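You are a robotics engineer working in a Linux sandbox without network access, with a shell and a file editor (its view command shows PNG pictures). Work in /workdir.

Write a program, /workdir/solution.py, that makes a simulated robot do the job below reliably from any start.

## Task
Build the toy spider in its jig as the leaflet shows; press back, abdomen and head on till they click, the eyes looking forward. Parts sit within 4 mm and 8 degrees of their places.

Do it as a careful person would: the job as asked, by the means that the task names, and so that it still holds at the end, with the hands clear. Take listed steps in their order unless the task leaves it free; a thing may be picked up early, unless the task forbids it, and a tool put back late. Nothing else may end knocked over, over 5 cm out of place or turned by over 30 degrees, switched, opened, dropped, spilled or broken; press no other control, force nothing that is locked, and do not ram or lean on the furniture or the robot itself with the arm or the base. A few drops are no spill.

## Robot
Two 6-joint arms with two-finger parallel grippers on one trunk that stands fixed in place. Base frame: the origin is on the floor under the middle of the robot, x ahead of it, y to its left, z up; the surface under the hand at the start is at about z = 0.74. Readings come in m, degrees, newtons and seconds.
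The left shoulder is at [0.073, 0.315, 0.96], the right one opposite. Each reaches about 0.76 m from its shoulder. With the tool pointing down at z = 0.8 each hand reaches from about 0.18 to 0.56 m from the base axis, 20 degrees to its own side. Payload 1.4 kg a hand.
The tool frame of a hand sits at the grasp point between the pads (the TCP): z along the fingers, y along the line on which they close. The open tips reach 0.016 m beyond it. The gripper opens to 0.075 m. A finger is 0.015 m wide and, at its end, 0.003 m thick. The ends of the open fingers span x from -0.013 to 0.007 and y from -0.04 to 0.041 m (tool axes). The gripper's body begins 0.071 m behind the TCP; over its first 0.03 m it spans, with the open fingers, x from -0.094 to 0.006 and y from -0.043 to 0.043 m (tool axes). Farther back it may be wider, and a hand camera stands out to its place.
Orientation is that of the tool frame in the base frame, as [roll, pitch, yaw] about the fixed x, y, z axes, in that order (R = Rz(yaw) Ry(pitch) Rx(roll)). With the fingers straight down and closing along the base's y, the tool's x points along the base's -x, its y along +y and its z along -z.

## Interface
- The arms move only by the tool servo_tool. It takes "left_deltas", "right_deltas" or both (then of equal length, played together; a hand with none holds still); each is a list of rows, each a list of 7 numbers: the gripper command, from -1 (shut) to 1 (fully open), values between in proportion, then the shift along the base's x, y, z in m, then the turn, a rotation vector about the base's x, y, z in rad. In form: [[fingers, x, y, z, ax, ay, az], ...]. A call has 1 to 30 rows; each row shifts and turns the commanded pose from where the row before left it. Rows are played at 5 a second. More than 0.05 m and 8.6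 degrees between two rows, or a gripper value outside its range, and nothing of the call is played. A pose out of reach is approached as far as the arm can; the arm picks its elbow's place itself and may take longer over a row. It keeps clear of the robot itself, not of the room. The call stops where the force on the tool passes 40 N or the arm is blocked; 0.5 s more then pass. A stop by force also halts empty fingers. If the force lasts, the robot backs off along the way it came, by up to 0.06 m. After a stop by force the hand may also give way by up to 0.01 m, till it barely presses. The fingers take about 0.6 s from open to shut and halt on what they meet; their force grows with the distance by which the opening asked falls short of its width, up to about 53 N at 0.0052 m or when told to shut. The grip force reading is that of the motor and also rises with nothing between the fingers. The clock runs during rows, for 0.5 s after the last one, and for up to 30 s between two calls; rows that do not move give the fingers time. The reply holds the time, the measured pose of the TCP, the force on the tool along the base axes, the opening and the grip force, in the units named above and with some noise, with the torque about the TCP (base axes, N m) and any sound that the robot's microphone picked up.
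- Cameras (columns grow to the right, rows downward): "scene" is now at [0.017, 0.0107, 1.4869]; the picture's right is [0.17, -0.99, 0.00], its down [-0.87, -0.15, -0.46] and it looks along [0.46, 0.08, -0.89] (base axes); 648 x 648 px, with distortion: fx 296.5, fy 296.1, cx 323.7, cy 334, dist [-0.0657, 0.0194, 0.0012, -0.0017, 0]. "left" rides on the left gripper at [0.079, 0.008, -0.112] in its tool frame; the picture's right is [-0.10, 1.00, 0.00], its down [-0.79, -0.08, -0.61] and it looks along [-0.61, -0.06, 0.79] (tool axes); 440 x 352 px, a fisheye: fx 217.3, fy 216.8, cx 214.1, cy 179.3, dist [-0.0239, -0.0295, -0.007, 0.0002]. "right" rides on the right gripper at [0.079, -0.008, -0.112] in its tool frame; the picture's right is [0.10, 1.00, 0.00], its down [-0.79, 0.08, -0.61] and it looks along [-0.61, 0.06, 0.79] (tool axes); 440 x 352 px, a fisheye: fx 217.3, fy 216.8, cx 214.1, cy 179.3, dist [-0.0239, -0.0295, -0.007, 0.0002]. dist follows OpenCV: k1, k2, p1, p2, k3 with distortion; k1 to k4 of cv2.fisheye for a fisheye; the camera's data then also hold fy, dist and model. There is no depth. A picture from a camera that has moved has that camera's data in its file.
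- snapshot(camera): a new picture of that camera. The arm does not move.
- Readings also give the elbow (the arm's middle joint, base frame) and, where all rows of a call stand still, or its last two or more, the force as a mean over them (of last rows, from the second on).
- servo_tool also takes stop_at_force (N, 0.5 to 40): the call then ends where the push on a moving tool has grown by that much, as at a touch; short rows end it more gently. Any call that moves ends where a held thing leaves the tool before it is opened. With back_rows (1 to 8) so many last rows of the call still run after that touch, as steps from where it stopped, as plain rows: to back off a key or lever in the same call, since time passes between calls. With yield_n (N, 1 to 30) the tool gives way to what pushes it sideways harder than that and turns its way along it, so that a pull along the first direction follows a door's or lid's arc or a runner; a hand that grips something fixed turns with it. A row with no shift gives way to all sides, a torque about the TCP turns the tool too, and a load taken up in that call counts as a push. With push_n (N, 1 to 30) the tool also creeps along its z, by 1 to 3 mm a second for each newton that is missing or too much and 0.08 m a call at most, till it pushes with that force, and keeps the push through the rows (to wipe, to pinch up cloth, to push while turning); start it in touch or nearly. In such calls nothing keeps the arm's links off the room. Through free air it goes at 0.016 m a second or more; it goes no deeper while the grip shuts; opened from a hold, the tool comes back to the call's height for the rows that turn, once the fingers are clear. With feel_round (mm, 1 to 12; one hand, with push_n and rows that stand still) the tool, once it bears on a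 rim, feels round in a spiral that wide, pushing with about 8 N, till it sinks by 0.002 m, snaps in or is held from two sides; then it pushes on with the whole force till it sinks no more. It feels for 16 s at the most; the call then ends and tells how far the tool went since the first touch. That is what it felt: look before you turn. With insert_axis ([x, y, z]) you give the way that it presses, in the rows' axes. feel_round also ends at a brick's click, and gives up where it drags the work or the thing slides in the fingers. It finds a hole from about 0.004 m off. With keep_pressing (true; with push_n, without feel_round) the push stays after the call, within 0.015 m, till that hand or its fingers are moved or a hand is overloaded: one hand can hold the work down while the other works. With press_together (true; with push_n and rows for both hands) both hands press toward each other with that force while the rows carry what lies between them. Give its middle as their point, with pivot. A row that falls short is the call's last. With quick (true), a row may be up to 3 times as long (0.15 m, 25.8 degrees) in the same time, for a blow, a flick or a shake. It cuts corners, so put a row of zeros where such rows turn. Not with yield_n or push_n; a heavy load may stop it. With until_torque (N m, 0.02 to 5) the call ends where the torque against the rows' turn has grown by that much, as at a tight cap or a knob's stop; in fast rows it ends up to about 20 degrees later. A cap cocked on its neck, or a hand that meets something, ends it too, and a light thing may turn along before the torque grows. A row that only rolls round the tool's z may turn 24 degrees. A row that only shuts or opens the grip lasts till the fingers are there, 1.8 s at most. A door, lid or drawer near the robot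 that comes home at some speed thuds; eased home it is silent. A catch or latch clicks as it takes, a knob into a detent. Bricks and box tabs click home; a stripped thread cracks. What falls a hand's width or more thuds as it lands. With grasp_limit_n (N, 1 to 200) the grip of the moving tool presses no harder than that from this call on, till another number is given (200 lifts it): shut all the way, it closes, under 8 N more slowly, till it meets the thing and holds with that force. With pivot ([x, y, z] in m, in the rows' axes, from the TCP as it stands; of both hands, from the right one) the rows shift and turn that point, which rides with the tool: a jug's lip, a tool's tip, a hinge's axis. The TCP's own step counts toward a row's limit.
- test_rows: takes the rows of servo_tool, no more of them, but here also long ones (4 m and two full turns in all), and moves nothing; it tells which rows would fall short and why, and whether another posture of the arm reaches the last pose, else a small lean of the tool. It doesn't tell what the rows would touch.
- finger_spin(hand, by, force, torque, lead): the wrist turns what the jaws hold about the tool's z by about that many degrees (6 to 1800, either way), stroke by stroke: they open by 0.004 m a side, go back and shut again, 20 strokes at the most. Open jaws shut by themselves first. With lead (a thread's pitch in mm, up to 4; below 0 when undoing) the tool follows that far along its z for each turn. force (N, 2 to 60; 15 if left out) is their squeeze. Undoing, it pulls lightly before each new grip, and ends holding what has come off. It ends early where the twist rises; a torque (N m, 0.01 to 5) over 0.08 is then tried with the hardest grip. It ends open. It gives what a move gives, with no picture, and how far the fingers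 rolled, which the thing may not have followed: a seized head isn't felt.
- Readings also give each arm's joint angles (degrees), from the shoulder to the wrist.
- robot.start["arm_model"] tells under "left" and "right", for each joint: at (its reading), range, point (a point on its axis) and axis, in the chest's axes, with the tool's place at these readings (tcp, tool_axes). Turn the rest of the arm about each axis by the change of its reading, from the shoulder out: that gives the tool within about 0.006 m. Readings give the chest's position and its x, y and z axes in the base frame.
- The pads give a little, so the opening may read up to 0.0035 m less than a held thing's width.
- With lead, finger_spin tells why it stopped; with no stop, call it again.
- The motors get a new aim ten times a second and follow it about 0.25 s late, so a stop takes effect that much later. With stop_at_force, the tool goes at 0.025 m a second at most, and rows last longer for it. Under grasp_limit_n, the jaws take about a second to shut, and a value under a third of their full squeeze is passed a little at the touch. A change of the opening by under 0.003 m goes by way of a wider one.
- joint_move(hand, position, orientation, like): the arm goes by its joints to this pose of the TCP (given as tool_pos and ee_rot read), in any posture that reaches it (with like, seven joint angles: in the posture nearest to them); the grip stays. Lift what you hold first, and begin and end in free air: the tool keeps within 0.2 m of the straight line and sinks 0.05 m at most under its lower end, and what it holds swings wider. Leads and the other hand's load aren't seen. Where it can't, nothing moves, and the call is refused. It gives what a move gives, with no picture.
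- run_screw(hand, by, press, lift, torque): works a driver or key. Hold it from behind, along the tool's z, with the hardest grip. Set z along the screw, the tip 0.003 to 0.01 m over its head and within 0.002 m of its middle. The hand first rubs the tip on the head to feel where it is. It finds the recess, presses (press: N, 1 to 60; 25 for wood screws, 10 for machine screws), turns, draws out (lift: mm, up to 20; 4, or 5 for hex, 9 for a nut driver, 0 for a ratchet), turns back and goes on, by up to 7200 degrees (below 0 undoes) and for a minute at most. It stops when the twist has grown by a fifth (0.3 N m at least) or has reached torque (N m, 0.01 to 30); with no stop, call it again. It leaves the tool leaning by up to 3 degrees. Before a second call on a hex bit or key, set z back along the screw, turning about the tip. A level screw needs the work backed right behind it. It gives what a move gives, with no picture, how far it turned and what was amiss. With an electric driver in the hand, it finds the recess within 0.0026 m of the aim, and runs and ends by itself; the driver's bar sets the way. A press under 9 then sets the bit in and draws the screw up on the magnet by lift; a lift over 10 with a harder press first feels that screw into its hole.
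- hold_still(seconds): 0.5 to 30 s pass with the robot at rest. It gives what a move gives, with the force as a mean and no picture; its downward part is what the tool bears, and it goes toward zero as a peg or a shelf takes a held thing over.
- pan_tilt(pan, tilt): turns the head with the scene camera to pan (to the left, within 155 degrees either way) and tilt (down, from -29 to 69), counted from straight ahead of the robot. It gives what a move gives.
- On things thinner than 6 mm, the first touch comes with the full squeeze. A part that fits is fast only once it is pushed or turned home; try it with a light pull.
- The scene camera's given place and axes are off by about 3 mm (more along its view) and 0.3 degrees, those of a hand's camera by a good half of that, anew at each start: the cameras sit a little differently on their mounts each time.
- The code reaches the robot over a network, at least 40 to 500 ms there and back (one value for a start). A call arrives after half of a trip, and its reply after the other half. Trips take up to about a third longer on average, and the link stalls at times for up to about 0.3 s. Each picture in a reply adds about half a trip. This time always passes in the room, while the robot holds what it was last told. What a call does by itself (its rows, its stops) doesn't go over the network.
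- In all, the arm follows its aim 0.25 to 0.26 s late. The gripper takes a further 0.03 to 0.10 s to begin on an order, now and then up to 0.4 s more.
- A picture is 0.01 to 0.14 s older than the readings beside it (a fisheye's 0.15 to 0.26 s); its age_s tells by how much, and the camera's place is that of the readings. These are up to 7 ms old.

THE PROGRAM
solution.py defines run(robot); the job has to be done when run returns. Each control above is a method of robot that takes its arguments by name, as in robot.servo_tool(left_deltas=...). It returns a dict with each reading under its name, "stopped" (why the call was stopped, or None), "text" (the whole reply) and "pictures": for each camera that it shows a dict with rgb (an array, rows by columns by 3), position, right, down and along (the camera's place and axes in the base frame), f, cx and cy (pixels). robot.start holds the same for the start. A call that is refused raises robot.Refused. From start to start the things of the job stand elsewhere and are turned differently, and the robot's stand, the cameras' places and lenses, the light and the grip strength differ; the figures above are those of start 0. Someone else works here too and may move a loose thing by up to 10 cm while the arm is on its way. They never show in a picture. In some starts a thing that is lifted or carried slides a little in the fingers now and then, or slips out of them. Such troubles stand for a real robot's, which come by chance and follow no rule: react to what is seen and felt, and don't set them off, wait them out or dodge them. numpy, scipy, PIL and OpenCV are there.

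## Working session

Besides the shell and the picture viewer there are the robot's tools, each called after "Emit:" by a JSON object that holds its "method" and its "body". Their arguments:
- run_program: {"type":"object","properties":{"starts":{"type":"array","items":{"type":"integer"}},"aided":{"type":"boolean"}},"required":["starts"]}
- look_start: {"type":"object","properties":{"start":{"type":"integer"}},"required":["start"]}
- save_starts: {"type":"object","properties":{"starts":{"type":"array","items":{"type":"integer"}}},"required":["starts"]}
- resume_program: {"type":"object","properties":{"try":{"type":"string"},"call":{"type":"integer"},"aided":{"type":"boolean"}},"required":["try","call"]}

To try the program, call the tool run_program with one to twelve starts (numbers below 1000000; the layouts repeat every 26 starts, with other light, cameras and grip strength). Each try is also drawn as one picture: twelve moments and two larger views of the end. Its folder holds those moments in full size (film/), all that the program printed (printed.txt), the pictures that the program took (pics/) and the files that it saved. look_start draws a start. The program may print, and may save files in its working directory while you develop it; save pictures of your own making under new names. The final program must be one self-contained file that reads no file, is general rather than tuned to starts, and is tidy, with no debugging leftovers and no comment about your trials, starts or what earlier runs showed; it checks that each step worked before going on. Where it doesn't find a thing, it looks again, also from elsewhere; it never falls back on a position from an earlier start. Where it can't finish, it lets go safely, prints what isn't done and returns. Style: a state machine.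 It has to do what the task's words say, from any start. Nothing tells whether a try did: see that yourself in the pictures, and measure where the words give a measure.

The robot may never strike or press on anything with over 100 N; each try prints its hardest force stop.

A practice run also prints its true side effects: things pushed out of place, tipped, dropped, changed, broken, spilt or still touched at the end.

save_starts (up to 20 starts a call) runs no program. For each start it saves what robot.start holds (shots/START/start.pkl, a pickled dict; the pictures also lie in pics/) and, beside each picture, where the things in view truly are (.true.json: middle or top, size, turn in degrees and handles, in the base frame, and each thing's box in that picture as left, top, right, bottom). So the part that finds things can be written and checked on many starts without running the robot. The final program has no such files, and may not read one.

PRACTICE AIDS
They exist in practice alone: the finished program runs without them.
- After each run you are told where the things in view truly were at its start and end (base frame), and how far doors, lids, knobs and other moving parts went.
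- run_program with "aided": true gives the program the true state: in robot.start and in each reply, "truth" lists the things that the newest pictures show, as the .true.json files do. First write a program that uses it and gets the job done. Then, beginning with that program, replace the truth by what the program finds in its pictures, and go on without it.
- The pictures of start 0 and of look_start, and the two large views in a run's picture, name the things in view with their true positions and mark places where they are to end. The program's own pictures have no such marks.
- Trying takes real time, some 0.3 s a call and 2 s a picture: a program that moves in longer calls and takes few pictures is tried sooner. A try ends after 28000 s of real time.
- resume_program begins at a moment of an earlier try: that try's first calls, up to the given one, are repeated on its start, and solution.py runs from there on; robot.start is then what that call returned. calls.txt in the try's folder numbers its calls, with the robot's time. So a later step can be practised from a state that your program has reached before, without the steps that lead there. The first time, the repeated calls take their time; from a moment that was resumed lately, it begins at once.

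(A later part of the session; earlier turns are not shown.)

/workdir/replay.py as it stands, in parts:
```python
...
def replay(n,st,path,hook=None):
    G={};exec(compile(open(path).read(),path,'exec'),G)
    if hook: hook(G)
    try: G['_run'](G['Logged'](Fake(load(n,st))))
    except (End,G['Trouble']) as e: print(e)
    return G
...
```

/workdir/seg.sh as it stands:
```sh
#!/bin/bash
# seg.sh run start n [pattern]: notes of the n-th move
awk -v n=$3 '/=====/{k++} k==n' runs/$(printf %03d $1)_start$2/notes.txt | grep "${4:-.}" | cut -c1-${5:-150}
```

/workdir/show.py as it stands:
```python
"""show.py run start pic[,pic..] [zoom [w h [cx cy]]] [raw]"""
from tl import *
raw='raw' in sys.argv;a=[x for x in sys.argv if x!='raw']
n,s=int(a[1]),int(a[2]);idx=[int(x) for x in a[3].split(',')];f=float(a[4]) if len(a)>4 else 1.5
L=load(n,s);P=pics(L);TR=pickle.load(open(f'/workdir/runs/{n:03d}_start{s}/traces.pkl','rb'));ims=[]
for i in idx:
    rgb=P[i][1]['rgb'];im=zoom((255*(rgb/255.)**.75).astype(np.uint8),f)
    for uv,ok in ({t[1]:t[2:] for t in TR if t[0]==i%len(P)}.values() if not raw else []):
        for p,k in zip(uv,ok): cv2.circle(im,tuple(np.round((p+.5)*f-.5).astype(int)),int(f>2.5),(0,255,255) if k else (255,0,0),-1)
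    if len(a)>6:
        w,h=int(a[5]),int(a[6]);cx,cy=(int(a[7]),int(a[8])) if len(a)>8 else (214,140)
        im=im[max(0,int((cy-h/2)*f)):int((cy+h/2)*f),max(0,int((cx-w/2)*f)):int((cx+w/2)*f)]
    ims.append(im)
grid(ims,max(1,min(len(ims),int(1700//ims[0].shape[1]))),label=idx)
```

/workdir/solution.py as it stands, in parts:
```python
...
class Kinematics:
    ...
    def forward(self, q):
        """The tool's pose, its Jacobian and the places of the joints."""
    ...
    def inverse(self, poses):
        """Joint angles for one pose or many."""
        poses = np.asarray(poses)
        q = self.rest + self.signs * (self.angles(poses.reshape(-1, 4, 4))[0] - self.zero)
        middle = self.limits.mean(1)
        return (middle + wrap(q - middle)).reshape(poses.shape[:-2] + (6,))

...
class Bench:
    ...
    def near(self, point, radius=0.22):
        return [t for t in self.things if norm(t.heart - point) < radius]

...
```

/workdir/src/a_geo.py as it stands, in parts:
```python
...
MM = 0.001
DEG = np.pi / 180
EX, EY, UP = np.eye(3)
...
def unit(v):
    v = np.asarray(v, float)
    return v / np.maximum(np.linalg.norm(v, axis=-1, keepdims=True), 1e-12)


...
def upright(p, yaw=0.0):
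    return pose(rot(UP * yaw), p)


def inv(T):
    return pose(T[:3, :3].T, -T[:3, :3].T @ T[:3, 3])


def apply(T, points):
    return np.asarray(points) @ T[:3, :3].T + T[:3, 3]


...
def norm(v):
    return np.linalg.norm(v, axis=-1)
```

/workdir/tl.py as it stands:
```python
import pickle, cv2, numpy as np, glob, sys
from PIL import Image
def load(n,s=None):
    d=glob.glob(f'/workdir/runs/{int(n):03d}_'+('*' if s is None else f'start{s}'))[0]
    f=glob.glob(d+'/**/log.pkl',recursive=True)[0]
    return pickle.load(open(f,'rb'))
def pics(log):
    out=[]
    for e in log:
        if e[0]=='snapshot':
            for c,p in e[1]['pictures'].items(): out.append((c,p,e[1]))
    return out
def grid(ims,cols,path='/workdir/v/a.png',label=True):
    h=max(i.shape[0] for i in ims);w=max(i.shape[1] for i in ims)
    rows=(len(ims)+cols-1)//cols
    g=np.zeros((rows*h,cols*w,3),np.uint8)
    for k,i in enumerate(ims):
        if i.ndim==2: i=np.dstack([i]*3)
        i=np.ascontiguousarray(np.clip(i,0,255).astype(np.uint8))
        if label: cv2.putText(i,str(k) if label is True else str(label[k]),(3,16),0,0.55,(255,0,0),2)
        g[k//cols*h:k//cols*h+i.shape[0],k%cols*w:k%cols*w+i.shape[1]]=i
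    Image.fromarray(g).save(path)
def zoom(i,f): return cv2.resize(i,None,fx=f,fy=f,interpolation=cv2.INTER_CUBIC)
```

View /workdir/v/a.png

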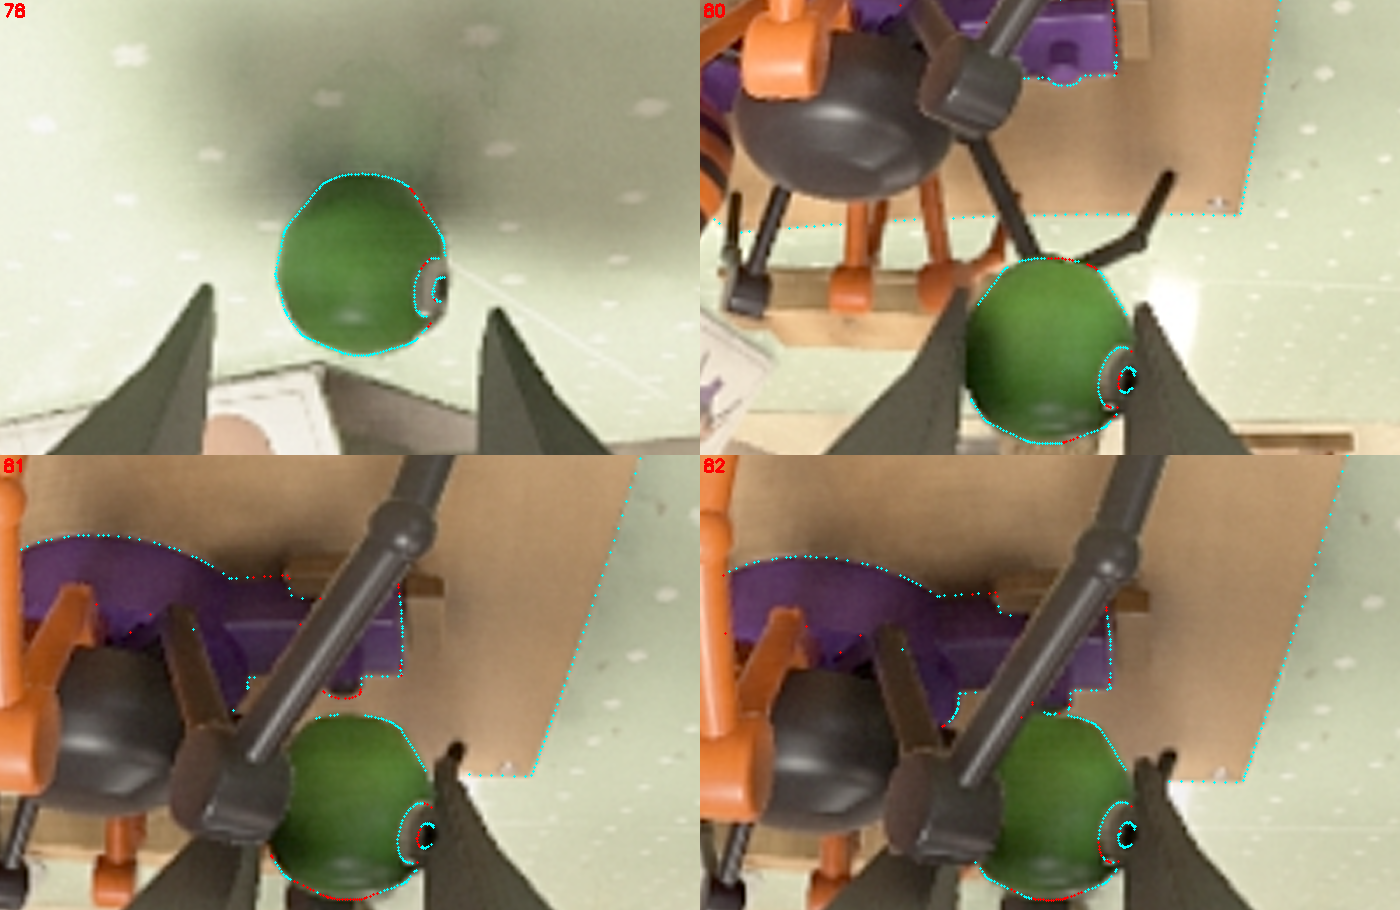

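```bash
cd /workdir && ./seg.sh 14 8 11 "PRESS [0-9]* -" 150 | head -24 | cut -d' ' -f1,4,5,6,7 | tr '\n' ';'; echo; for s in 2 5 6 7 9 11 12 13 14 15 16; do echo "--- $s"; awk '/=====/{k=$4} (k=="back"||k=="abdomen"||k=="head") && ($3=="PRESS"){printf "%s%s:%.1f/%.0f ", (k!=o?"\n"k" ":""),($5=="3.00"?"|"$4:""),$6,$7;o=k}' runs/014_start$s/notes.txt; echo; done | grep -v '^$' | cut -c1-220
```

```text
c296 6 -3.00 4.29 10.87;c305 7 -3.00 5.89 12.19;c314 8 -3.00 3.14 8.92;c315 8 -6.00 2.06 13.72;c316 8 -9.00 0.87 16.96;c317 8 -12.00 -0.14 20.74;c326 9 -3.00 7.02 11.53;c335 10 -3.00 2.62 6.72;c336 10 -6.00 1.67 9.33;c337 10 -9.00 0.69 13.04;c338 10 -12.00 -0.17 16.37;c355 12 -3.00 3.62 10.71;c356 12 -6.00 2.62 13.48;c357 12 -9.00 1.70 17.59;c358 12 -12.00 0.98 20.63;c367 13 -3.00 6.91 11.86;c376 14 -3.00 4.38 10.32;c386 0 -3.00 5.12 12.14;c395 1 -3.00 3.60 8.85;c396 1 -6.00 2.35 13.14;c397 1 -9.00 1.71 17.14;c398 1 -12.00 0.71 20.47;c407 2 -3.00 5.56 11.62;c416 3 -3.00 6.07 9.06;
--- 2
back |0:3.9/2 :0.8/1 :-2.0/2 :-3.2/4 
abdomen |0:5.6/5 :0.4/8 :-1.2/3 
head |0:2.3/2 
--- 5
back |0:5.1/2 :2.5/2 :-0.5/2 :-3.0/3 
abdomen |0:5.2/7 :4.1/11 |1:3.2/3 :0.7/2 :-1.5/7 
head |0:3.1/2 :0.5/2 
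--- 6
back |0:4.1/2 :-0.4/2 :-2.1/3 :-3.2/4 
abdomen |0:6.3/7 :5.2/10 |1:2.9/4 :0.3/2 :-1.1/4 
head |0:5.0/4 :0.4/2 
--- 7
back |0:4.2/4 :3.8/5 :3.1/9 :2.7/12 :1.6/17 :1.2/19 |1:2.2/1 :-0.9/1 :-3.4/3 :-4.4/4 :-5.0/8 
abdomen |0:1.4/1 :0.4/2 :-1.5/6 
head |0:6.5/12 |1:7.1/15 |2:7.4/14 |3:2.7/2 :-0.0/3 
--- 9
back |0:3.9/2 :0.9/1 :-1.4/3 :-3.1/6 
abdomen |0:2.7/1 :0.7/2 :-1.0/4 
head |0:4.0/2 :1.0/1 :-0.3/2 :-1.5/5 
--- 11
back |0:4.3/1 :1.5/2 :-1.0/2 :-2.6/5 
abdomen |0:2.3/2 :0.1/3 :-0.9/5 
head |0:6.8/6 :0.5/6 
--- 12
back |0:4.5/3 :0.3/2 :-1.9/3 
abdomen |0:5.8/6 :0.8/3 :-0.7/6 
head |0:3.7/2 :1.6/5 
--- 13
back |0:3.5/3 :-1.3/2 :-2.6/4 :-3.5/7 :-4.3/12 :-5.0/16 |1:3.3/2 :-0.2/2 :-2.5/4 :-3.2/7 :-3.9/9 :-4.4/15 |2:2.2/2 :-1.2/2 :-1.7/6 :-2.8/7 :-3.1/12 :-3.7/15 |3:4.9/6 :4.4/9 :3.8/11 :3.0/14 :2.4/18 :1.5/23 |4:4.6/5 :4.0/9
abdomen |0:6.1/6 :0.5/4 :-0.8/4 
head |0:3.0/2 :1.5/4 
--- 14
back |0:3.0/1 :0.3/0 :-2.1/2 :-4.0/4 
abdomen |0:5.1/7 :2.0/11 :-1.6/5 
head |0:3.1/2 :1.1/3 :-0.8/4 
--- 15
back |0:5.2/3 :0.9/2 :-0.9/4 :-1.7/6 
abdomen |0:5.9/6 :4.8/10 |1:5.9/5 :4.8/9 |2:6.3/6 :5.3/10 |3:3.1/2 :0.7/2 :-0.3/5 :-1.7/8 
head |0:7.4/10 |1:2.7/2 :-0.3/6 
--- 16
back |0:3.1/2 :0.1/1 :-2.4/3 :-3.2/5 
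abdomen |0:1.8/2 :0.2/2 :-1.3/5 
head |0:4.3/2 :1.0/2 :-0.8/5 
```

```bash
cd /workdir && cat > bias.py <<'E'
from tl import *
import re
np.set_printoptions(precision=1,suppress=True,linewidth=200)
def vec(l,k=0): return np.array(re.findall(r'\[([^\]]*)\]',l)[k].split(),float)
rows=[]
for run in sys.argv[1:]:
  for d in sorted(glob.glob(f'runs/{int(run):03d}_*')):
    for n,seg in enumerate(open(d+'/notes.txt').read().split('=====')[1:]):
        L=seg.split('\n');w=L[0].split()
        if w[1]!='leg' or 'FITTED' not in seg: continue
        loads=[l for l in L if ' load ' in l];held=[l for l in L if ' held ' in l];pk=[l.split() for l in L if ' PECK ' in l]
        rows.append((w[-2],d[5:]+f'#{n+1}',w[0],w[2],w[4],float(w[-1]),len(pk),vec(loads[-1]),vec(held[0]),vec(held[-1]),vec([l for l in L if ' FITTED ' in l][0])))
for k in('14.00','12.00','6.00'):
    R=[r for r in rows if r[0]==k]
    if not R: continue
    print(k,len(R),'pecks',np.bincount([r[6] for r in R]),'seated est',np.mean([r[7] for r in R],0),'sd',np.std([r[7] for r in R],0))
    for r in R:
        if r[6]>1 or k!='14.00': print('  ',*r[1:5],round(r[5]),*r[6:10])
E
python3 bias.py 11 12 14
```

```text
14.00 137 pecks [  0 132   1   0   2   0   0   2] seated est [ 0.3  0.1  0.8  0.2  0.  -0. ] sd [0.3 1.  0.5 0.5 0.3 0.5]
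   012_start4#2 short left 105 12 2 [ 0.2 -0.5 -0.2  0.   0.1  0.1] [ 0.1 -0.2 -0.2 -0.8 -0.3 -0.7] [-0.9  0.4  1.   0.5  0.2 -0.1]
   012_start4#6 long left -135 60 7 [ 0.3 -1.1  2.   0.6 -1.1 -0.9] [-2.9 -0.1  0.6 -1.   3.3 -0.3] [-6.1 -1.1  2.8 -4.4 14.1  3.7]
   014_start12#4 short right -105 51 4 [ 0.1  0.8  0.8  2.  -0.1 -1.5] [ 0.6 -0.6 -0.5 -1.  -1.  -0.2] [-2.  -0.3  1.9 -1.3  3.   1.3]
   014_start14#9 long left -135 60 7 [ 0.8 -1.8  1.   0.1 -0.2 -1.1] [-4.   0.4 -0.9  0.6  2.  -2.6] [-7.5 -0.6  1.9 -2.  11.6  1.9]
   014_start5#4 short right -105 51 4 [ 0.1  1.4  0.6  2.  -0.4 -0.2] [-1.7 -0.3 -0.2 -0.5  1.8 -2.3] [-4.4  0.1  2.5  0.3  4.9 -0.3]
12.00 2 pecks [0 2] seated est [ 0.3 -0.6  1.8 -0.2  0.2 -0.2] sd [0.1 1.1 0.8 0.7 0.1 0.2]
   014_start6#2 short left 105 10 1 [ 0.4  0.5  2.6  0.4  0.3 -0.5] [-0.8  0.1 -0.8  1.   0.   0.5] [ 0.1  0.3 -2.1  1.3 -0.6  0.7]
   014_start8#6 long right -135 15 1 [ 0.2 -1.7  0.9 -0.9  0.1 -0. ] [-0.6 -0.   0.4  0.9  2.2  0.5] [-0.2 -0.1  0.5 -1.6  0.4 -1.1]
6.00 13 pecks [0 5 4 0 1 0 0 1 1 0 0 0 0 0 0 0 0 1] seated est [0.  0.2 1.  0.  0.2 0.2] sd [0.8 0.6 0.4 0.3 0.6 0.6]
   011_start21#9 long left 135 41 2 [-0.4 -1.2  0.3 -0.1  0.2  0.2] [-1.2 -0.  -1.  -0.4 -0.2 -0.2] [-1.3 -0.  -0.6 -1.   0.2 -0.4]
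   012_start0#6 long right -135 38 7 [ 1.3  0.8  1.5 -0.   0.4 -0.4] [-1.2 -0.1 -1.5  0.1  0.2  0.6] [-0.5 -1.3 -1.6 -6.5 -3.1  0.4]
   012_start1#6 long right -135 37 1 [-1.1  0.5  0.8  0.2  0.5  0.1] [-2.4  0.2 -1.2  0.6 -0.3 -0.1] [-1.9  0.4 -1.5  2.  -1.   0.2]
   012_start10#6 long right -135 49 1 [-0.5 -0.2  0.8 -0.3 -0.1  0.4] [-0.3 -0.2 -0.5  0.3  0.3  0.4] [-0.4 -0.3 -0.  -0.3 -0.3  0.2]
   012_start7#6 long right -135 41 1 [-0.2  0.3  1.6  0.1  1.1  1. ] [ 0.1 -0.2  1.  -0.4  0.3  0.6] [ 0.2 -0.3  1.3 -0.6  0.1  0.6]
   014_start11#6 long right -135 37 4 [ 1.8  0.5  0.6 -0.  -0.9 -0.2] [ 0.1 -0.1  0.1  0.2  0.5  0.1] [ 0.2 -0.  -0.9  0.3  2.2  0. ]
   014_start11#8 long left 135 37 17 [-0.  -0.3  1.4  0.4 -0.3 -0.7] [-0.3  0.  -1.  -0.1  0.6  0.2] [ 0.7  1.  -0.4  5.6 -4.9  0.4]
   014_start12#6 long right -135 41 1 [ 0.1  1.4  0.3  0.  -0.7 -0.3] [ 0.6 -0.   0.7  0.3  0.2  0.4] [ 0.7 -0.1  0.8  0.7  0.7  0.7]
   014_start5#6 long right -135 37 8 [-0.8  0.8  1.   0.2 -0.5 -0.2] [-1.3 -0.   0.2 -0.6  1.3  0.4] [ 0.2 -0.6  0.2 -3.7 -4.6  0.3]
   014_start6#6 long right -135 52 2 [0.1 0.3 1.2 0.3 0.7 1.1] [-1.2  0.  -0.4  0.2  0.   0.4] [-0.8 -0.4 -0.6 -2.  -1.4  0.7]
   014_start7#7 long right -135 41 2 [ 0.2 -0.1  1.2 -0.2  0.6  0.8] [-0.5 -0.1  0.3 -0.1  0.6  0.6] [-0.4 -0.3  0.  -1.3  0.6  0.3]
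   014_start8#8 long left 135 43 1 [-0.5 -0.1  1.1  0.3  0.3 -0.2] [-0.7  0.3 -0.4  0.9  0.1 -0.2] [-0.4  0.5 -0.5  1.3 -0.4 -0.3]
   014_start9#6 long right -135 38 2 [ 0.2  0.2  1.7 -0.9  0.9  1. ] [-1.  -0.2  0.  -0.2  0.1  0.2] [-0.7 -0.8  0.1 -3.9 -1.1  0.1]
```

```bash
cd /workdir && ./seg.sh 14 11 8 "PECK\|load\|MISS\|settle\|deeper" 150 | sed 's/TRUE.*//; s/^c[0-9]* p[0-9]* //; s/  */ /g' | awk '{printf "%s%s", $0, (p?"\n":" | "); p=($1=="PECK"||$1=="deeper")}' | head -12 | cut -c1-330; python3 show.py 14 11 75,76,78,84 3.5 200 130 214 150
```

```text
settle [-0.2 0.3 -0. -0.2 0.1 0.3] 1.20 | settle [ 0.1 -1.4 -1. 0.1 -0.2 -0.1] 2.20 | settle [-0.6 0.3 -0.7 0.1 0.1 0.2] 0.60 | MISS 0.71 | load [-1.7 3.2 73.1 -0.2 -0.9 -1.7]  | settle [-0.2 -0.8 -0.6 -0.2 0.1 -0. ] 1.70 | load [ 2.8 -0.9 15.6 -0.2 -1.4 1.2]  | settle [ 1. 0. 1. 0.1 -0.3 0. ] 1.30 | settle [-0. 1.3 0.1 0. 0.1 -
settle [ 0.1 0. -0.5 0. -0.1 -0.2] 1.90 | load [ 0.8 1.5 14.7 0.6 -0.5 -0.9]  | settle [ 0.3 0.7 0.9 0.1 -0.2 -0.1] 1.60 | settle [ 0.1 0.8 -0.1 -0. 0.1 -0. ] 1.30 | MISS 0.78 | PECK 1 8.70 6.38 | load [-4.6 -2.2 10.4 -1. 1.6 1.1] 
settle [-0.1 1.2 -1.2 0.1 0. 0.1] 1.50 | load [-2.2 1. 14.4 0.4 -0.6 -0.4]  | settle [-0.7 0.1 -0.2 0. -0. 0.1] 2.00 | MISS 0.61 | PECK 2 8.72 6.76 | load [-4.1 -1.1 9.6 -0.5 0.4 0.5] 
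settle [-0.6 0.9 -0.4 0.1 0.1 -0. ] 2.90 | load [-0.1 1.8 14.5 0.1 0.2 0.1]  | settle [-0.9 0.7 0.1 0.1 0.2 -0.1] 2.40 | settle [-0.8 0.9 -0.8 -0.1 -0.1 -0.3] 1.00 | settle [-1.5 0.4 1. 0.2 -0.2 -0. ] 1.10 | MISS 1.53 | PECK 3 8.81 4.22 | deeper 8.41 5.69
load [-3.4 -2.2 9.3 -0.4 1. 0.3] 
settle [-0.1 0.8 -0.3 0.3 -0. 0.2] 1.40 | load [-1.2 4.1 14.4 1. 0.5 -0.9]  | settle [-0.1 1.5 -0.2 0.3 -0.1 -0.2] 1.90 | load [-1. 0.8 15.4 0.2 -0.1 -0.6]  | settle [-0.9 1. 0.9 -0.1 -0.1 -0.2] 1.40 | settle [-0.7 2. 0.1 0.2 0. 0.1] 1.90 | settle [-1. 1.7 0.3 0.3 -0.2 0. ] 1.80 | MISS 2.11 | PECK 4 8.36 6.01 | load [-4. -1.9 9.
settle [-2.4 2.4 -0.7 0.5 0.5 0.1] 3.90 | load [-7.1 0.3 17.7 0.2 2.5 -0.6]  | settle [-1.5 1.8 -1.3 0.4 -0.3 0. ] 4.80 | load [-5.8 -0.1 14.9 -0.1 -0.6 1.7]  | settle [-1.9 1.3 0.2 0.1 -0.2 -0.1] 3.00 | settle [-1.4 1.2 -0.4 0.2 -0.1 -0.1] 2.40 | settle [-1.7 2. -0.3 0.1 -0.1 -0.1] 3.00 | MISS 2.66 | PECK 5 8.97 7.95 | load [-5
settle [-2.2 1.7 0.4 0.3 -0. -0. ] 1.70 | load [ 0.1 1.8 13.3 0.3 -0.4 -0.2]  | settle [-1.4 1.7 -1. 0.1 0.2 0. ] 1.90 | settle [-0.9 1.5 -0.7 0. 0. -0.1] 1.20 | settle [-0.9 0.9 0.8 0.2 0.3 -0. ] 1.10 | MISS 1.53 | PECK 6 8.79 4.11 | deeper 8.37 6.55
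load [-3.2 -1.2 9.6 -0.1 1.1 -0.8] 
settle [-1. 1.4 -0.7 -0. -0.1 -0.2] 1.40 | load [-1.4 0.2 14.7 0.2 -0.3 0.1]  | settle [-0.7 0.9 -0.4 0.2 0.2 0.1] 1.20 | settle [-0.7 1.2 -0.3 0.2 0.1 -0.2] 1.90 | settle [-0.3 1. 0.6 -0. -0.1 -0.2] 1.40 | MISS 0.96 | PECK 7 8.76 6.87 | load [-4. -1.9 9.5 0. 0.3 0.1] 
settle [-0.9 1.7 0.1 0.2 -0. 0.1] 0.70 | load [-1.4 3.2 13.5 0.8 -0.2 -1.2]  | settle [-1.6 1.4 -1.1 0.2 0. -0. ] 0.70 | settle [-1.6 1.4 -0.3 0.2 0. 0.1] 2.40 | settle [-1.7 1.4 -0.4 -0.1 0.2 -0.1] 0.40 | MISS 2.29 | PECK 8 8.59 4.43 | deeper 7.58 9.06
load [-3.7 -0.2 8.9 -0.7 0.7 1.2] 
```

View /workdir/v/a.png

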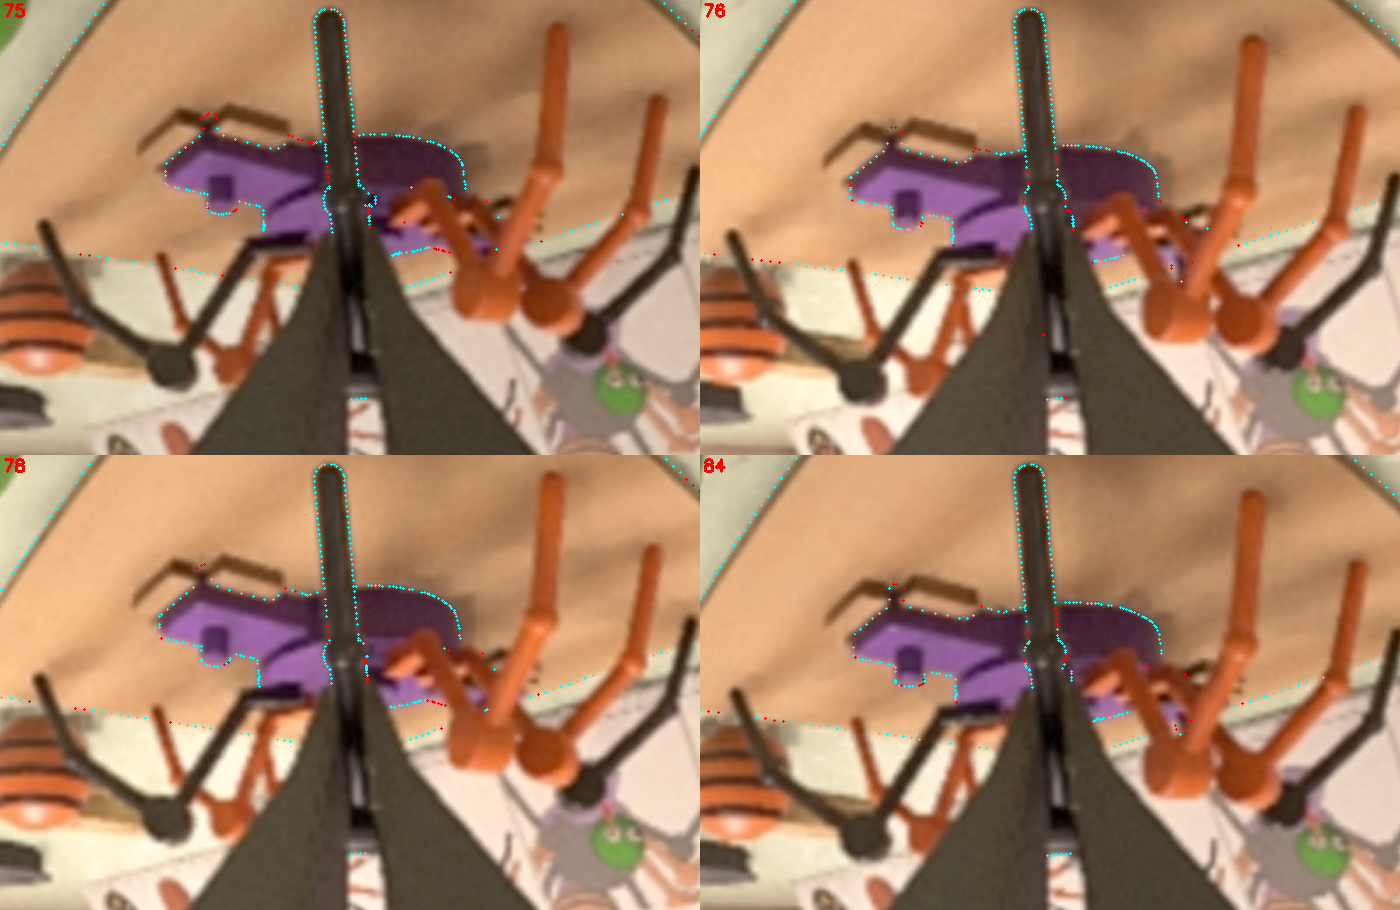

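```bash
cd /workdir && cat > t1.py <<'E'
from replay import *
np.set_printoptions(precision=2,suppress=True,linewidth=200)
run,st,c0,c1=map(int,sys.argv[1:5])
def hook(G):
    A=G['Arm'];old=A.through;oc=A.correct;D=np.pi/180
    def th(s,path,step,rest):
        r=old(s,path,step,rest);c=len(G['LOG'])-1
        if c0<=c<=c1: print(c,'settle' if len(path)==5 else 'move  ','read-cmd',' '.join(f'{x:5.2f}' for x in (s.joints-s.kin.inverse(s.command))/D),'q',(s.joints/D).round() if c==c0 else '')
        return r
    def co(s,T):
        J=s.kin.forward(s.joints+s.error[:6])[1];c=len(G['LOG'])-1
        if c0<=c<=c1: print(c,' '*50,'true-read',' '.join(f'{x:5.2f}' for x in (s.kin.inverse(T)-s.joints)/D))
        oc(s,T)
    A.through=th;A.correct=co
replay(run,st,f'runs/{run:03d}_start{st}/solution.py',hook)
E
./seg.sh 14 11 8 "PECK" | head -5; python3 t1.py 14 11 225 256
```

```text
c217 p69 PECK 0 9.90 5.14
c224 p71 PECK 1 8.70 6.38
c230 p73 PECK 2 8.72 6.76
c238 p75 PECK 3 8.81 4.22
c249 p78 PECK 4 8.36 6.01
225                                                    true-read  0.82  0.04  0.16 -1.12  1.93 -2.44
226 move   read-cmd  0.27  0.20 -0.01 -0.03  0.50  0.38 q 
227 settle read-cmd  0.34 -0.42 -0.15  0.65  0.52  0.55 q 
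228                                                    true-read  0.84  0.18  0.16 -1.16  1.96 -2.42
229 settle read-cmd  0.22 -0.25 -0.28  0.74  0.46  0.38 q 
230 move   read-cmd  0.40 -0.47 -0.35  0.42  0.40  0.48 q 
231                                                    true-read  0.65  0.06  0.17 -1.11  1.86 -2.50
232 move   read-cmd  0.28  0.30 -0.02 -0.07  0.51  0.50 q 
233 settle read-cmd  0.36 -0.31 -0.16  0.48  0.68  0.59 q 
234                                                    true-read  0.87  0.17  0.20 -1.19  1.99 -2.36
235 settle read-cmd  0.34 -0.22 -0.17  0.34  0.75  0.67 q 
236 settle read-cmd  0.42 -0.23 -0.56  0.98  0.94  0.78 q 
237 settle read-cmd  0.16  0.14 -0.71  0.83  0.36  0.64 q 
238 move   read-cmd  0.13 -0.34 -0.60  0.55  0.04  0.61 q 
239 move   read-cmd  0.33 -0.52 -0.41  0.01  0.05  0.63 q 
240                                                    true-read  0.60  0.11  0.09 -1.10  1.78 -2.45
241 move   read-cmd  0.16  0.29 -0.26 -0.03  0.38  0.57 q 
242 settle read-cmd  0.26 -0.24 -0.27  0.60  0.30  0.55 q 
243                                                    true-read  0.83  0.19  0.37 -1.58  1.92 -2.37
244 settle read-cmd  0.39 -0.21 -0.31  0.55  0.55  0.93 q 
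245                                                    true-read  0.83  0.18  0.14 -1.12  1.89 -2.45
246 settle read-cmd  0.42  0.09 -0.69  0.87  0.85  0.82 q 
247 settle read-cmd  0.43 -0.00 -0.59  0.65  0.49  0.72 q 
248 settle read-cmd  0.33  0.13 -0.82  0.86  0.32  0.85 q 
249 move   read-cmd  0.26 -0.09 -0.92  0.62  0.07  0.83 q 
250                                                    true-read  0.80  0.06  0.16 -1.11  1.94 -2.41
251 move   read-cmd  0.42  0.39 -0.29  0.03  0.66  0.71 q 
252 settle read-cmd  0.35  0.02 -0.54  0.02  0.36  0.73 q 
253                                                    true-read  0.79  0.17  0.03 -0.94  1.96 -2.40
254 settle read-cmd  0.22  0.02 -1.00  1.07  0.10  0.84 q 
255                                                    true-read  0.81  0.09  0.47 -1.60  1.86 -2.40
256 settle read-cmd  0.28  0.25 -1.10  1.00  0.41  0.83 q 
In state INSERT: the long leg does not go into its place.
The spider is built.
```

```bash
cd /workdir && cat ba.py; cat > collect.py <<'E'
"""replays runs; stores for each jig-sighted picture: camera pose, things, truth"""
from replay import *
OUT=[]
for run in sys.argv[1:]:
  for d in sorted(glob.glob(f'runs/{int(run):03d}_*')):
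    st=int(d.split('start')[1])
    def hook(G):
        B=G['Bench'];old=B.sight_jig;G['print']=lambda *a:0
        def sj(s,arm,p):
            hb=list(p.hidden_by);old(s,arm,p);r=G['LOG'][-1][1]
            OUT.append(dict(run=int(run),st=st,n=p.number,data=r['pictures'][arm.name],cam=p.pose,pivot=p.pivot,hid=[T for _,T in hb],belly=s.belly.pose,jig=s.jig.pose,truth=r.get('truth'),push=arm.push,tool=arm.pose,
                things=[(t.shape.name,t.pose,t.place if t.base is s.belly else None,t is arm.held) for t in s.near(s.belly.heart)]))
            if not any(n in('back','abdomen','head') and (pl is not None or h) for n,_,pl,h in OUT[-1]['things']): OUT.pop()
        B.sight_jig=sj
    replay(int(run),st,d+'/solution.py',hook)
pickle.dump(OUT,open('round.pkl','wb'));print(len(OUT))
E
time python3 collect.py 11 12 14
```

```text
from dev import *
import dev
SH={s.name:s for s in(SHORT_LEG,LONG_LEG,BACK,ABDOMEN,HEAD,BELLY,JIG,RACK)}
OBS=pickle.load(open('obs.pkl','rb'));LOGS={}
def views(name,every=1):
    out=[]
    for k in [k for k in OBS if k[3]==name][::every]:
        if k[:2] not in LOGS: LOGS[k[:2]]=pics(load(*k[:2]))
        p=Picture(LOGS[k[:2]][k[2]][1]);T,oth,hid,p.pose=OBS[k];p.key=k;p.truth=LOGS[k[:2]][k[2]][2].get('truth')
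        p.T=T;p.others=[(SH[n].solid,X) for n,X in oth if not(name=='belly' and n=='jig')]+list(zip((FINGERS[-1].solid,FINGERS[1].solid,PALM.solid),hid));out.append(p)
    return out
def ba(V,build,P,free,steps_,its=4,rotprior=.05,sig=3):
    for it in range(its):
        solids=[Solid(b,s) for b,s in zip(build(P),steps_)];obs=[]
        for p in V:
            O=[Outline(p,s,p.T,[(t,p.T) for t in solids if t is not s]+p.others) for s in solids]
            for o in O:o.match(p.T,3 if it<2 else 2)
            x,H=gn(lambda x:np.concatenate([o.misses(p.T@nudge(x)) for o in O]),np.zeros(6),np.concatenate([o.weight for o in O]),np.r_[[1/0.01**2]*3,[1/rotprior**2]*3],c=1)
            p.T=p.T@nudge(x);p.O=O;obs.append(([(k,o,np.eye(4)) for k,o in enumerate(O)],p.T))
        r=shape_step(build,P,free,solids,obs,c=1 if it<2 else .6,sig=sig)
    print(round(r,3),{k:round(P[k],2) for k in free})
267
real	5m13.266s
user	8m1.639s
sys	0m2.265s
```

```bash
cd /workdir && sed -n '/def shape_step/,$p' dev.py; cat > t3.py <<'E'
from dev import *
np.set_printoptions(precision=1)
D=pickle.load(open('round.pkl','rb'));LAY=pickle.load(open('lay.pkl','rb'))
H={'back':.012,'abdomen':.024,'head':.0165}
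import collections
E=collections.defaultdict(list)
for d in D:
    for n,T,pl,h in d['things']:
        if h and n in H:
            t=[t for t in d['truth'] if t['name']=='spider '+n]
            if not t: continue
            J=upright(np.r_[LAY[d['st']]['B'],.74]);X=J@inv(d['jig'])
            c=apply(X@T,(0,0,H[n]));e=(t[0]['centre']-c)/MM;ray=unit(c-(X@d['cam'])[:3,3]);hz=unit(ray*(1,1,0))
            if c[2]<.81: E[n,d['st']].append((e@hz,e@np.cross(UP,hz),e[2],e@ray,np.arccos(-ray[2])/DEG))
for n in H:
    print(n,'along, across, z, range, view')
    A=np.array([np.r_[np.mean(v,0),k[1]] for k,v in E.items() if k[0]==n]);print(A[np.argsort(A[:,4])].T,A.mean(0))
E
python3 t3.py
```

```text
def shape_step(build,P,free,solids,obs,c=0.5,sig=3.0):
    """obs: list of ([(k,outline,Tlocal)],T); one Schur step on shape params (+ per colour edge bias)"""
    n=len(free);builds=[build({**P,f:P[f]+0.01}) for f in free]
    Hs=np.eye(n)/sig**2;gs=np.zeros(n);rr=[]
    for O,T in obs:
        f=lambda x:np.concatenate([o.misses(T@nudge(x)@L) for k,o,L in O])
        r=f(np.zeros(6));w=np.concatenate([o.weight for k,o,L in O])/(1+(r/c)**2)
        Jp=np.array([(f(1e-5*e)-r)/1e-5 for e in np.eye(6)]).T
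        Js=[]
        for b in builds:
            col=[]
            for k,o,L in O:
                old=o.points;o.points=regrow(o,solids[k],b[k]);col.append(o.misses(T@L));o.points=old
            Js.append((np.concatenate(col)-r)/0.01)
        Js=np.array(Js).T
        A=Jp.T@(Jp*w[:,None])+np.eye(6)*10;B=Jp.T@(Js*w[:,None]);Ai=np.linalg.inv(A)
        Hs+=Js.T@(Js*w[:,None])-B.T@Ai@B;gs+=Js.T@(w*r)-B.T@Ai@(Jp.T@(w*r));rr.append(r[w>0.05])
    d=-np.linalg.solve(Hs,gs)
    for f,x in zip(free,d):P[f]=round(P[f]+float(x),3)
    return np.median(np.abs(np.concatenate(rr)))*1.48
back along, across, z, range, view
[[ -1.5  -2.   -4.5  -5.7  -2.   -2.1   1.7  -3.7   2.6  -1.6   3.9  -6.9  -6.7  -3.1  -2.1 -13.4  -4.2]
 [  0.1   0.2  -1.6  -4.8  -0.2   0.7  -8.6   0.4  -3.1  -5.    1.7  -3.8   0.8   0.4   0.5  -1.   -0.4]
 [  3.7   4.2   2.6   3.3   2.4   2.3   2.4   1.8   2.2   1.9   2.1   1.5   1.7   1.9   1.7   1.2   0.7]
 [ -3.9  -4.6  -5.1  -6.5  -3.1  -3.1  -0.   -4.1   0.8  -2.4   2.3  -6.8  -6.8  -3.6  -2.6 -13.2  -4.2]
 [ 29.4  30.1  47.6  47.8  48.7  53.4  53.7  54.1  54.4  58.2  59.4  63.7  65.2  67.8  68.9  74.7  80.3]
 [ 13.    7.    3.   14.    2.   16.    6.    9.    0.   12.   21.    8.   11.    5.   10.    4.   15. ]] [-3.  -1.4  2.2 -3.9 56.3  9.2]
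abdomen along, across, z, range, view
[[-6.4  1.5  1.2 -1.5 -0.6  0.3  4.7 -5.5  1.  -2.  -3.7  0.3 -1.8  0.1  7.3 -0.5 -0.4]
 [ 7.4 -5.2 -0.1 -1.6  0.7  0.7 -1.9 -7.2  0.6  0.9 -2.7  1.  -4.9 -0.1  0.1  1.4  1.6]
 [-0.2  0.  -0.1  0.4  0.3  0.5  0.6  0.6  0.8  0.7  0.8  0.6  0.5  0.3  0.2  0.6  0.5]
 [-5.   1.2  1.  -1.5 -0.7  0.   4.  -5.4  0.7 -2.1 -3.7  0.1 -1.9  0.   7.  -0.6 -0.4]
 [53.6 54.2 54.9 63.5 64.6 64.7 64.9 69.6 70.4 74.9 75.  75.1 75.4 75.5 75.7 80.7 89.8]
 [ 4.  12.  13.   3.   9.   2.   0.   6.   5.  11.   8.   7.  14.  16.  21.  15.  10. ]] [-0.4 -0.5  0.4 -0.4 69.6  9.2]
head along, across, z, range, view
[[ 1.9  2.1 -2.3  2.5  4.4  1.6 -1.7  0.5  0.7  4.5 -0.2  2.6  6.3  2.1  1.7 -3. ]
 [-0.4 -0.1 -4.2 -0.3 -3.5  0.7 -3.5  1.1  0.6 -8.8 -1.9 -3.4  6.2  0.4 -2.1 -0.1]
 [-1.  -2.  -0.5 -1.5  0.4  0.2 -2.  -0.4  1.  -0.4 -0.6 -1.4 -0.8 -0.  -0.1 -0.9]
 [ 1.9  2.9 -1.1  2.8  2.5  0.9  0.3  0.6 -0.2  3.8  0.2  2.9  6.   1.9  1.7 -2.7]
 [32.4 34.2 38.4 39.5 40.6 42.5 43.9 45.7 46.3 51.  54.6 55.4 63.8 65.8 74.1 74.3]
 [ 5.  13.  14.   2.   0.  16.  12.  15.   9.   6.  11.   3.  21.   7.  10.   8. ]] [ 1.5 -1.2 -0.6  1.5 50.2  9.5]
```

```bash
cd /workdir && python3 - <<'E'
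s=open('t3.py').read()
s=s.replace("J=upright(np.r_[LAY[d['st']]['B'],.74])","J=upright(np.r_[np.round((np.array(LAY[d['st']]['B'])-.005)/.05)*.05+.005,.74])")
open('t3.py','w').write(s)
E
python3 t3.py
```

```text
back along, across, z, range, view
[[-1.4 -2.1 -2.  -2.5 -2.5 -2.5 -2.4 -2.3 -2.2 -2.7 -3.  -3.3 -3.7 -3.5 -3.4 -3.1 -2.9]
 [-0.4  0.7  0.4  0.   0.1  0.4 -0.5  0.1  0.2 -0.   0.2 -0.2 -0.   0.7 -0.3 -0.2  0.3]
 [ 3.7  4.2  2.6  3.3  2.4  2.3  2.4  1.8  2.2  1.9  2.1  1.5  1.7  1.9  1.7  1.2  0.7]
 [-3.9 -4.7 -3.3 -4.1 -3.4 -3.4 -3.4 -2.9 -3.1 -3.3 -3.7 -3.6 -4.1 -4.  -3.8 -3.3 -3. ]
 [29.4 30.1 47.6 47.8 48.7 53.4 53.7 54.1 54.4 58.2 59.4 63.7 65.2 67.8 68.9 74.7 80.3]
 [13.   7.   3.  14.   2.  16.   6.   9.   0.  12.  21.   8.  11.   5.  10.   4.  15. ]] [-2.7  0.1  2.2 -3.6 56.3  9.2]
abdomen along, across, z, range, view
[[ 0.9  0.6  0.7  1.   0.8 -0.1 -0.6  0.4  0.6  0.9  0.5 -0.1 -0.3 -0.3  0.2 -0.7 -1.3]
 [ 0.1 -0.1  0.   0.4  0.4  1.   0.6 -0.3  0.4 -0.4  0.3  0.7  0.7  0.2 -0.1  0.   0.4]
 [-0.2  0.  -0.1  0.4  0.3  0.5  0.6  0.6  0.8  0.7  0.8  0.6  0.5  0.3  0.2  0.6  0.5]
 [ 0.9  0.4  0.6  0.7  0.6 -0.3 -0.8  0.1  0.3  0.6  0.3 -0.2 -0.4 -0.3  0.2 -0.8 -1.3]
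 [53.6 54.2 54.9 63.5 64.6 64.7 64.9 69.6 70.4 74.9 75.  75.1 75.4 75.5 75.7 80.7 89.8]
 [ 4.  12.  13.   3.   9.   2.   0.   6.   5.  11.   8.   7.  14.  16.  21.  15.  10. ]] [ 0.2  0.3  0.4  0.  69.6  9.2]
head along, across, z, range, view
[[ 1.4  1.6  1.6  2.   0.8  1.3  2.2  1.4 -0.5  1.6  2.5  2.7  2.7  1.6  1.6  2.1]
 [-0.5 -0.2  0.2 -0.2  1.2  0.3 -0.2  0.  -0.2 -0.2 -0.2 -0.2  0.   0.3 -0.6 -0.3]
 [-1.  -2.  -0.5 -1.5  0.4  0.2 -2.  -0.4  1.  -0.4 -0.6 -1.4 -0.8 -0.  -0.1 -0.9]
 [ 1.6  2.6  1.3  2.4  0.2  0.7  3.   1.3 -1.   1.5  2.4  3.   2.8  1.4  1.6  2.2]
 [32.4 34.2 38.4 39.5 40.6 42.5 43.9 45.7 46.3 51.  54.6 55.4 63.8 65.8 74.1 74.3]
 [ 5.  13.  14.   2.   0.  16.  12.  15.   9.   6.  11.   3.  21.   7.  10.   8. ]] [ 1.7 -0.1 -0.6  1.7 50.2  9.5]
```

```bash
cd /workdir && grep -B1 "NOT FITTED" runs/014*/notes.txt | grep -v "NOT\|^--" | cut -c1-170; grep -h " FITTED" runs/01[24]*/notes.txt | awk '{k=$4; s=($5=="leg")?$6:$5; if(!(k in m)||s<m[k])m[k]=s} END{for(k in m)print k,m[k]}'; echo jigshare; grep -h " jig " runs/01[24]*/notes.txt | awk '{print $4}' | sort -n | awk '{a[NR]=$1} END{print a[1],a[8],a[15],a[int(NR/20)],a[int(NR/2)],NR}'; for k in held loose; do grep -h " $k " runs/01[24]*/notes.txt | awk '{print $4}' | sort -n | awk '{a[NR]=$1} END{print a[1],a[4],a[8],a[15],a[int(NR/20)],a[int(NR/2)],NR}'; done; ./seg.sh 14 16 9 "loose\|miss" 170; python3 show.py 14 16 63,64 2 300 240 214 130
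```

```text
runs/014_start13/notes.txt-c279 p75 FITTED back 0.69 [-0.9 -0.4 -3.8  1.5 -1.6 -0. ] TRUE d[-4.5 -2.2  3.8] z0.781 dyaw -127 tilt 0
runs/014_start2/notes.txt-c214 p69 FITTED back 0.78 [-0.8 -1.5 -3.1 -0.6 -1.6  0. ] TRUE d[ 1.5 -0.4  3.1] z0.781 dyaw -25 tilt 0
runs/014_start6/notes.txt-c62 p21 FITTED short leg 0.90 [ 0.1 -0.5  3.5  0.5  1.5  0.1] TRUE d[-0.4 -8.  -2.7] z0.775 dyaw -0 tilt 0
runs/014_start7/notes.txt-c257 p77 FITTED back 0.91 [ 2.   0.7 -5.3  2.2  1.2 -0. ] TRUE d[0.4 2.8 5.3] z0.781 dyaw 10 tilt 0
FITTED 
abdomen 0.67
back 0.65
long 0.81
short 0.84
head 0.77
jigshare
0.63 0.68 0.78 0.83 0.93 996
stopped 0.55 0.62 0.67 0.73 0.91 974
0.00 0.12 0.79 0.86 0.88 0.95 422
c194 p63 loose 0.97 [-0.1  0.   4.2 -0.1 -0.2 -0. ] part [ 9. -3.  0.  0.  0.  0.] [] TRUE d[-8. -1.  0.] z0.752 dyaw 65 tilt 0
c196 p64 loose 0.12 [ 0.1  0.  -0.2  0.   0.  -0. ] part [  2.5 -11.7   0.    0.    0.    0. ] [] TRUE d[-55.6  41.6   0. ] z0.752 dyaw 69 tilt 0
```

View /workdir/v/a.png

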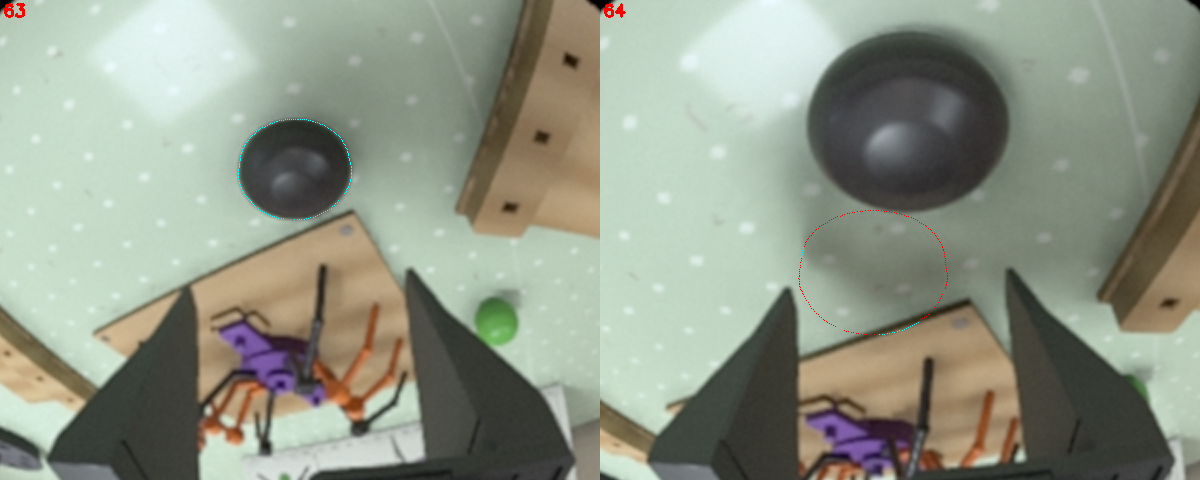

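```bash
cd /workdir && cat > slides.py <<'E'
from tl import *
import re
np.set_printoptions(precision=1,suppress=True,linewidth=200)
def vec(l,k=0): return np.array(re.findall(r'\[([^\]]*)\]',l)[k].split(),float)
for run in sys.argv[1:]:
  for d in sorted(glob.glob(f'runs/{int(run):03d}_*')):
    for n,seg in enumerate(open(d+'/notes.txt').read().split('=====')[1:]):
        L=seg.split('PECK')[0].split('PRESS')[0].split('\n');H=[l for l in L if re.search(r'p\d+ held ',l)]
        prev=np.zeros(6)
        for i,l in enumerate(H):
            v=vec(l);e=v-prev;prev=v
            if np.linalg.norm(e[:3])>(2.5 if i else 4) or np.linalg.norm(e[3:])>(3 if i else 5) or float(l.split()[3])<.6: print(d[5:],n+1,L[0][:22],i,l[:22],e)
E
python3 slides.py 11 12 14
```

```text
012_start0 12  head left True 180 34 1 c289 p93 held 0.91 [ 2 [ 0.8  0.  -1.  -0.8  3.6  0. ]
012_start3 12  head left False 60 34 1 c257 p82 held 0.67 [ 0 [ 0.8  0.  -0.3 -0.9 -2.9  0.9]
014_start12 4  short leg right True  2 c96 p32 held 0.88 [-1. [-0.5 -0.7  0.7 -2.   1.6 -1.7]
014_start13 7  long leg left True -1 0 c141 p45 held 0.95 [-3 [-3.4 -0.1 -2.2 -0.1  2.4 -0.4]
014_start14 9  long leg left True -1 0 c139 p47 held 0.83 [-4 [-4.   0.4 -0.9  0.6  2.  -2.6]
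014_start14 17  head left True 180 34 1 c299 p98 held 0.82 [ 1 [ 1.3  0.1 -1.2 -0.5  4.9 -0.1]
014_start15 13  head right True 180 3 1 c276 p85 held 0.92 [ 1 [ 1.1  0.  -1.1  0.1  3.4  0.1]
014_start16 10  back left True 20 56. 2 c218 p73 held 0.58 [ 0 [ 0.2  0.1 -0.1 -0.1 -0.4  0.1]
014_start16 13  head left True 180 34 2 c265 p88 held 0.89 [ 0 [ 1.   0.2 -0.9  0.   3.9 -0.5]
014_start2 12  head right True 180 3 1 c250 p81 held 0.95 [0. [ 0.5  0.  -0.2  0.4  3.  -0.3]
014_start5 12  head left True 180 34 2 c325 p105 held 0.88 [  [0.3 0.  0.3 0.4 3.6 0.3]
```

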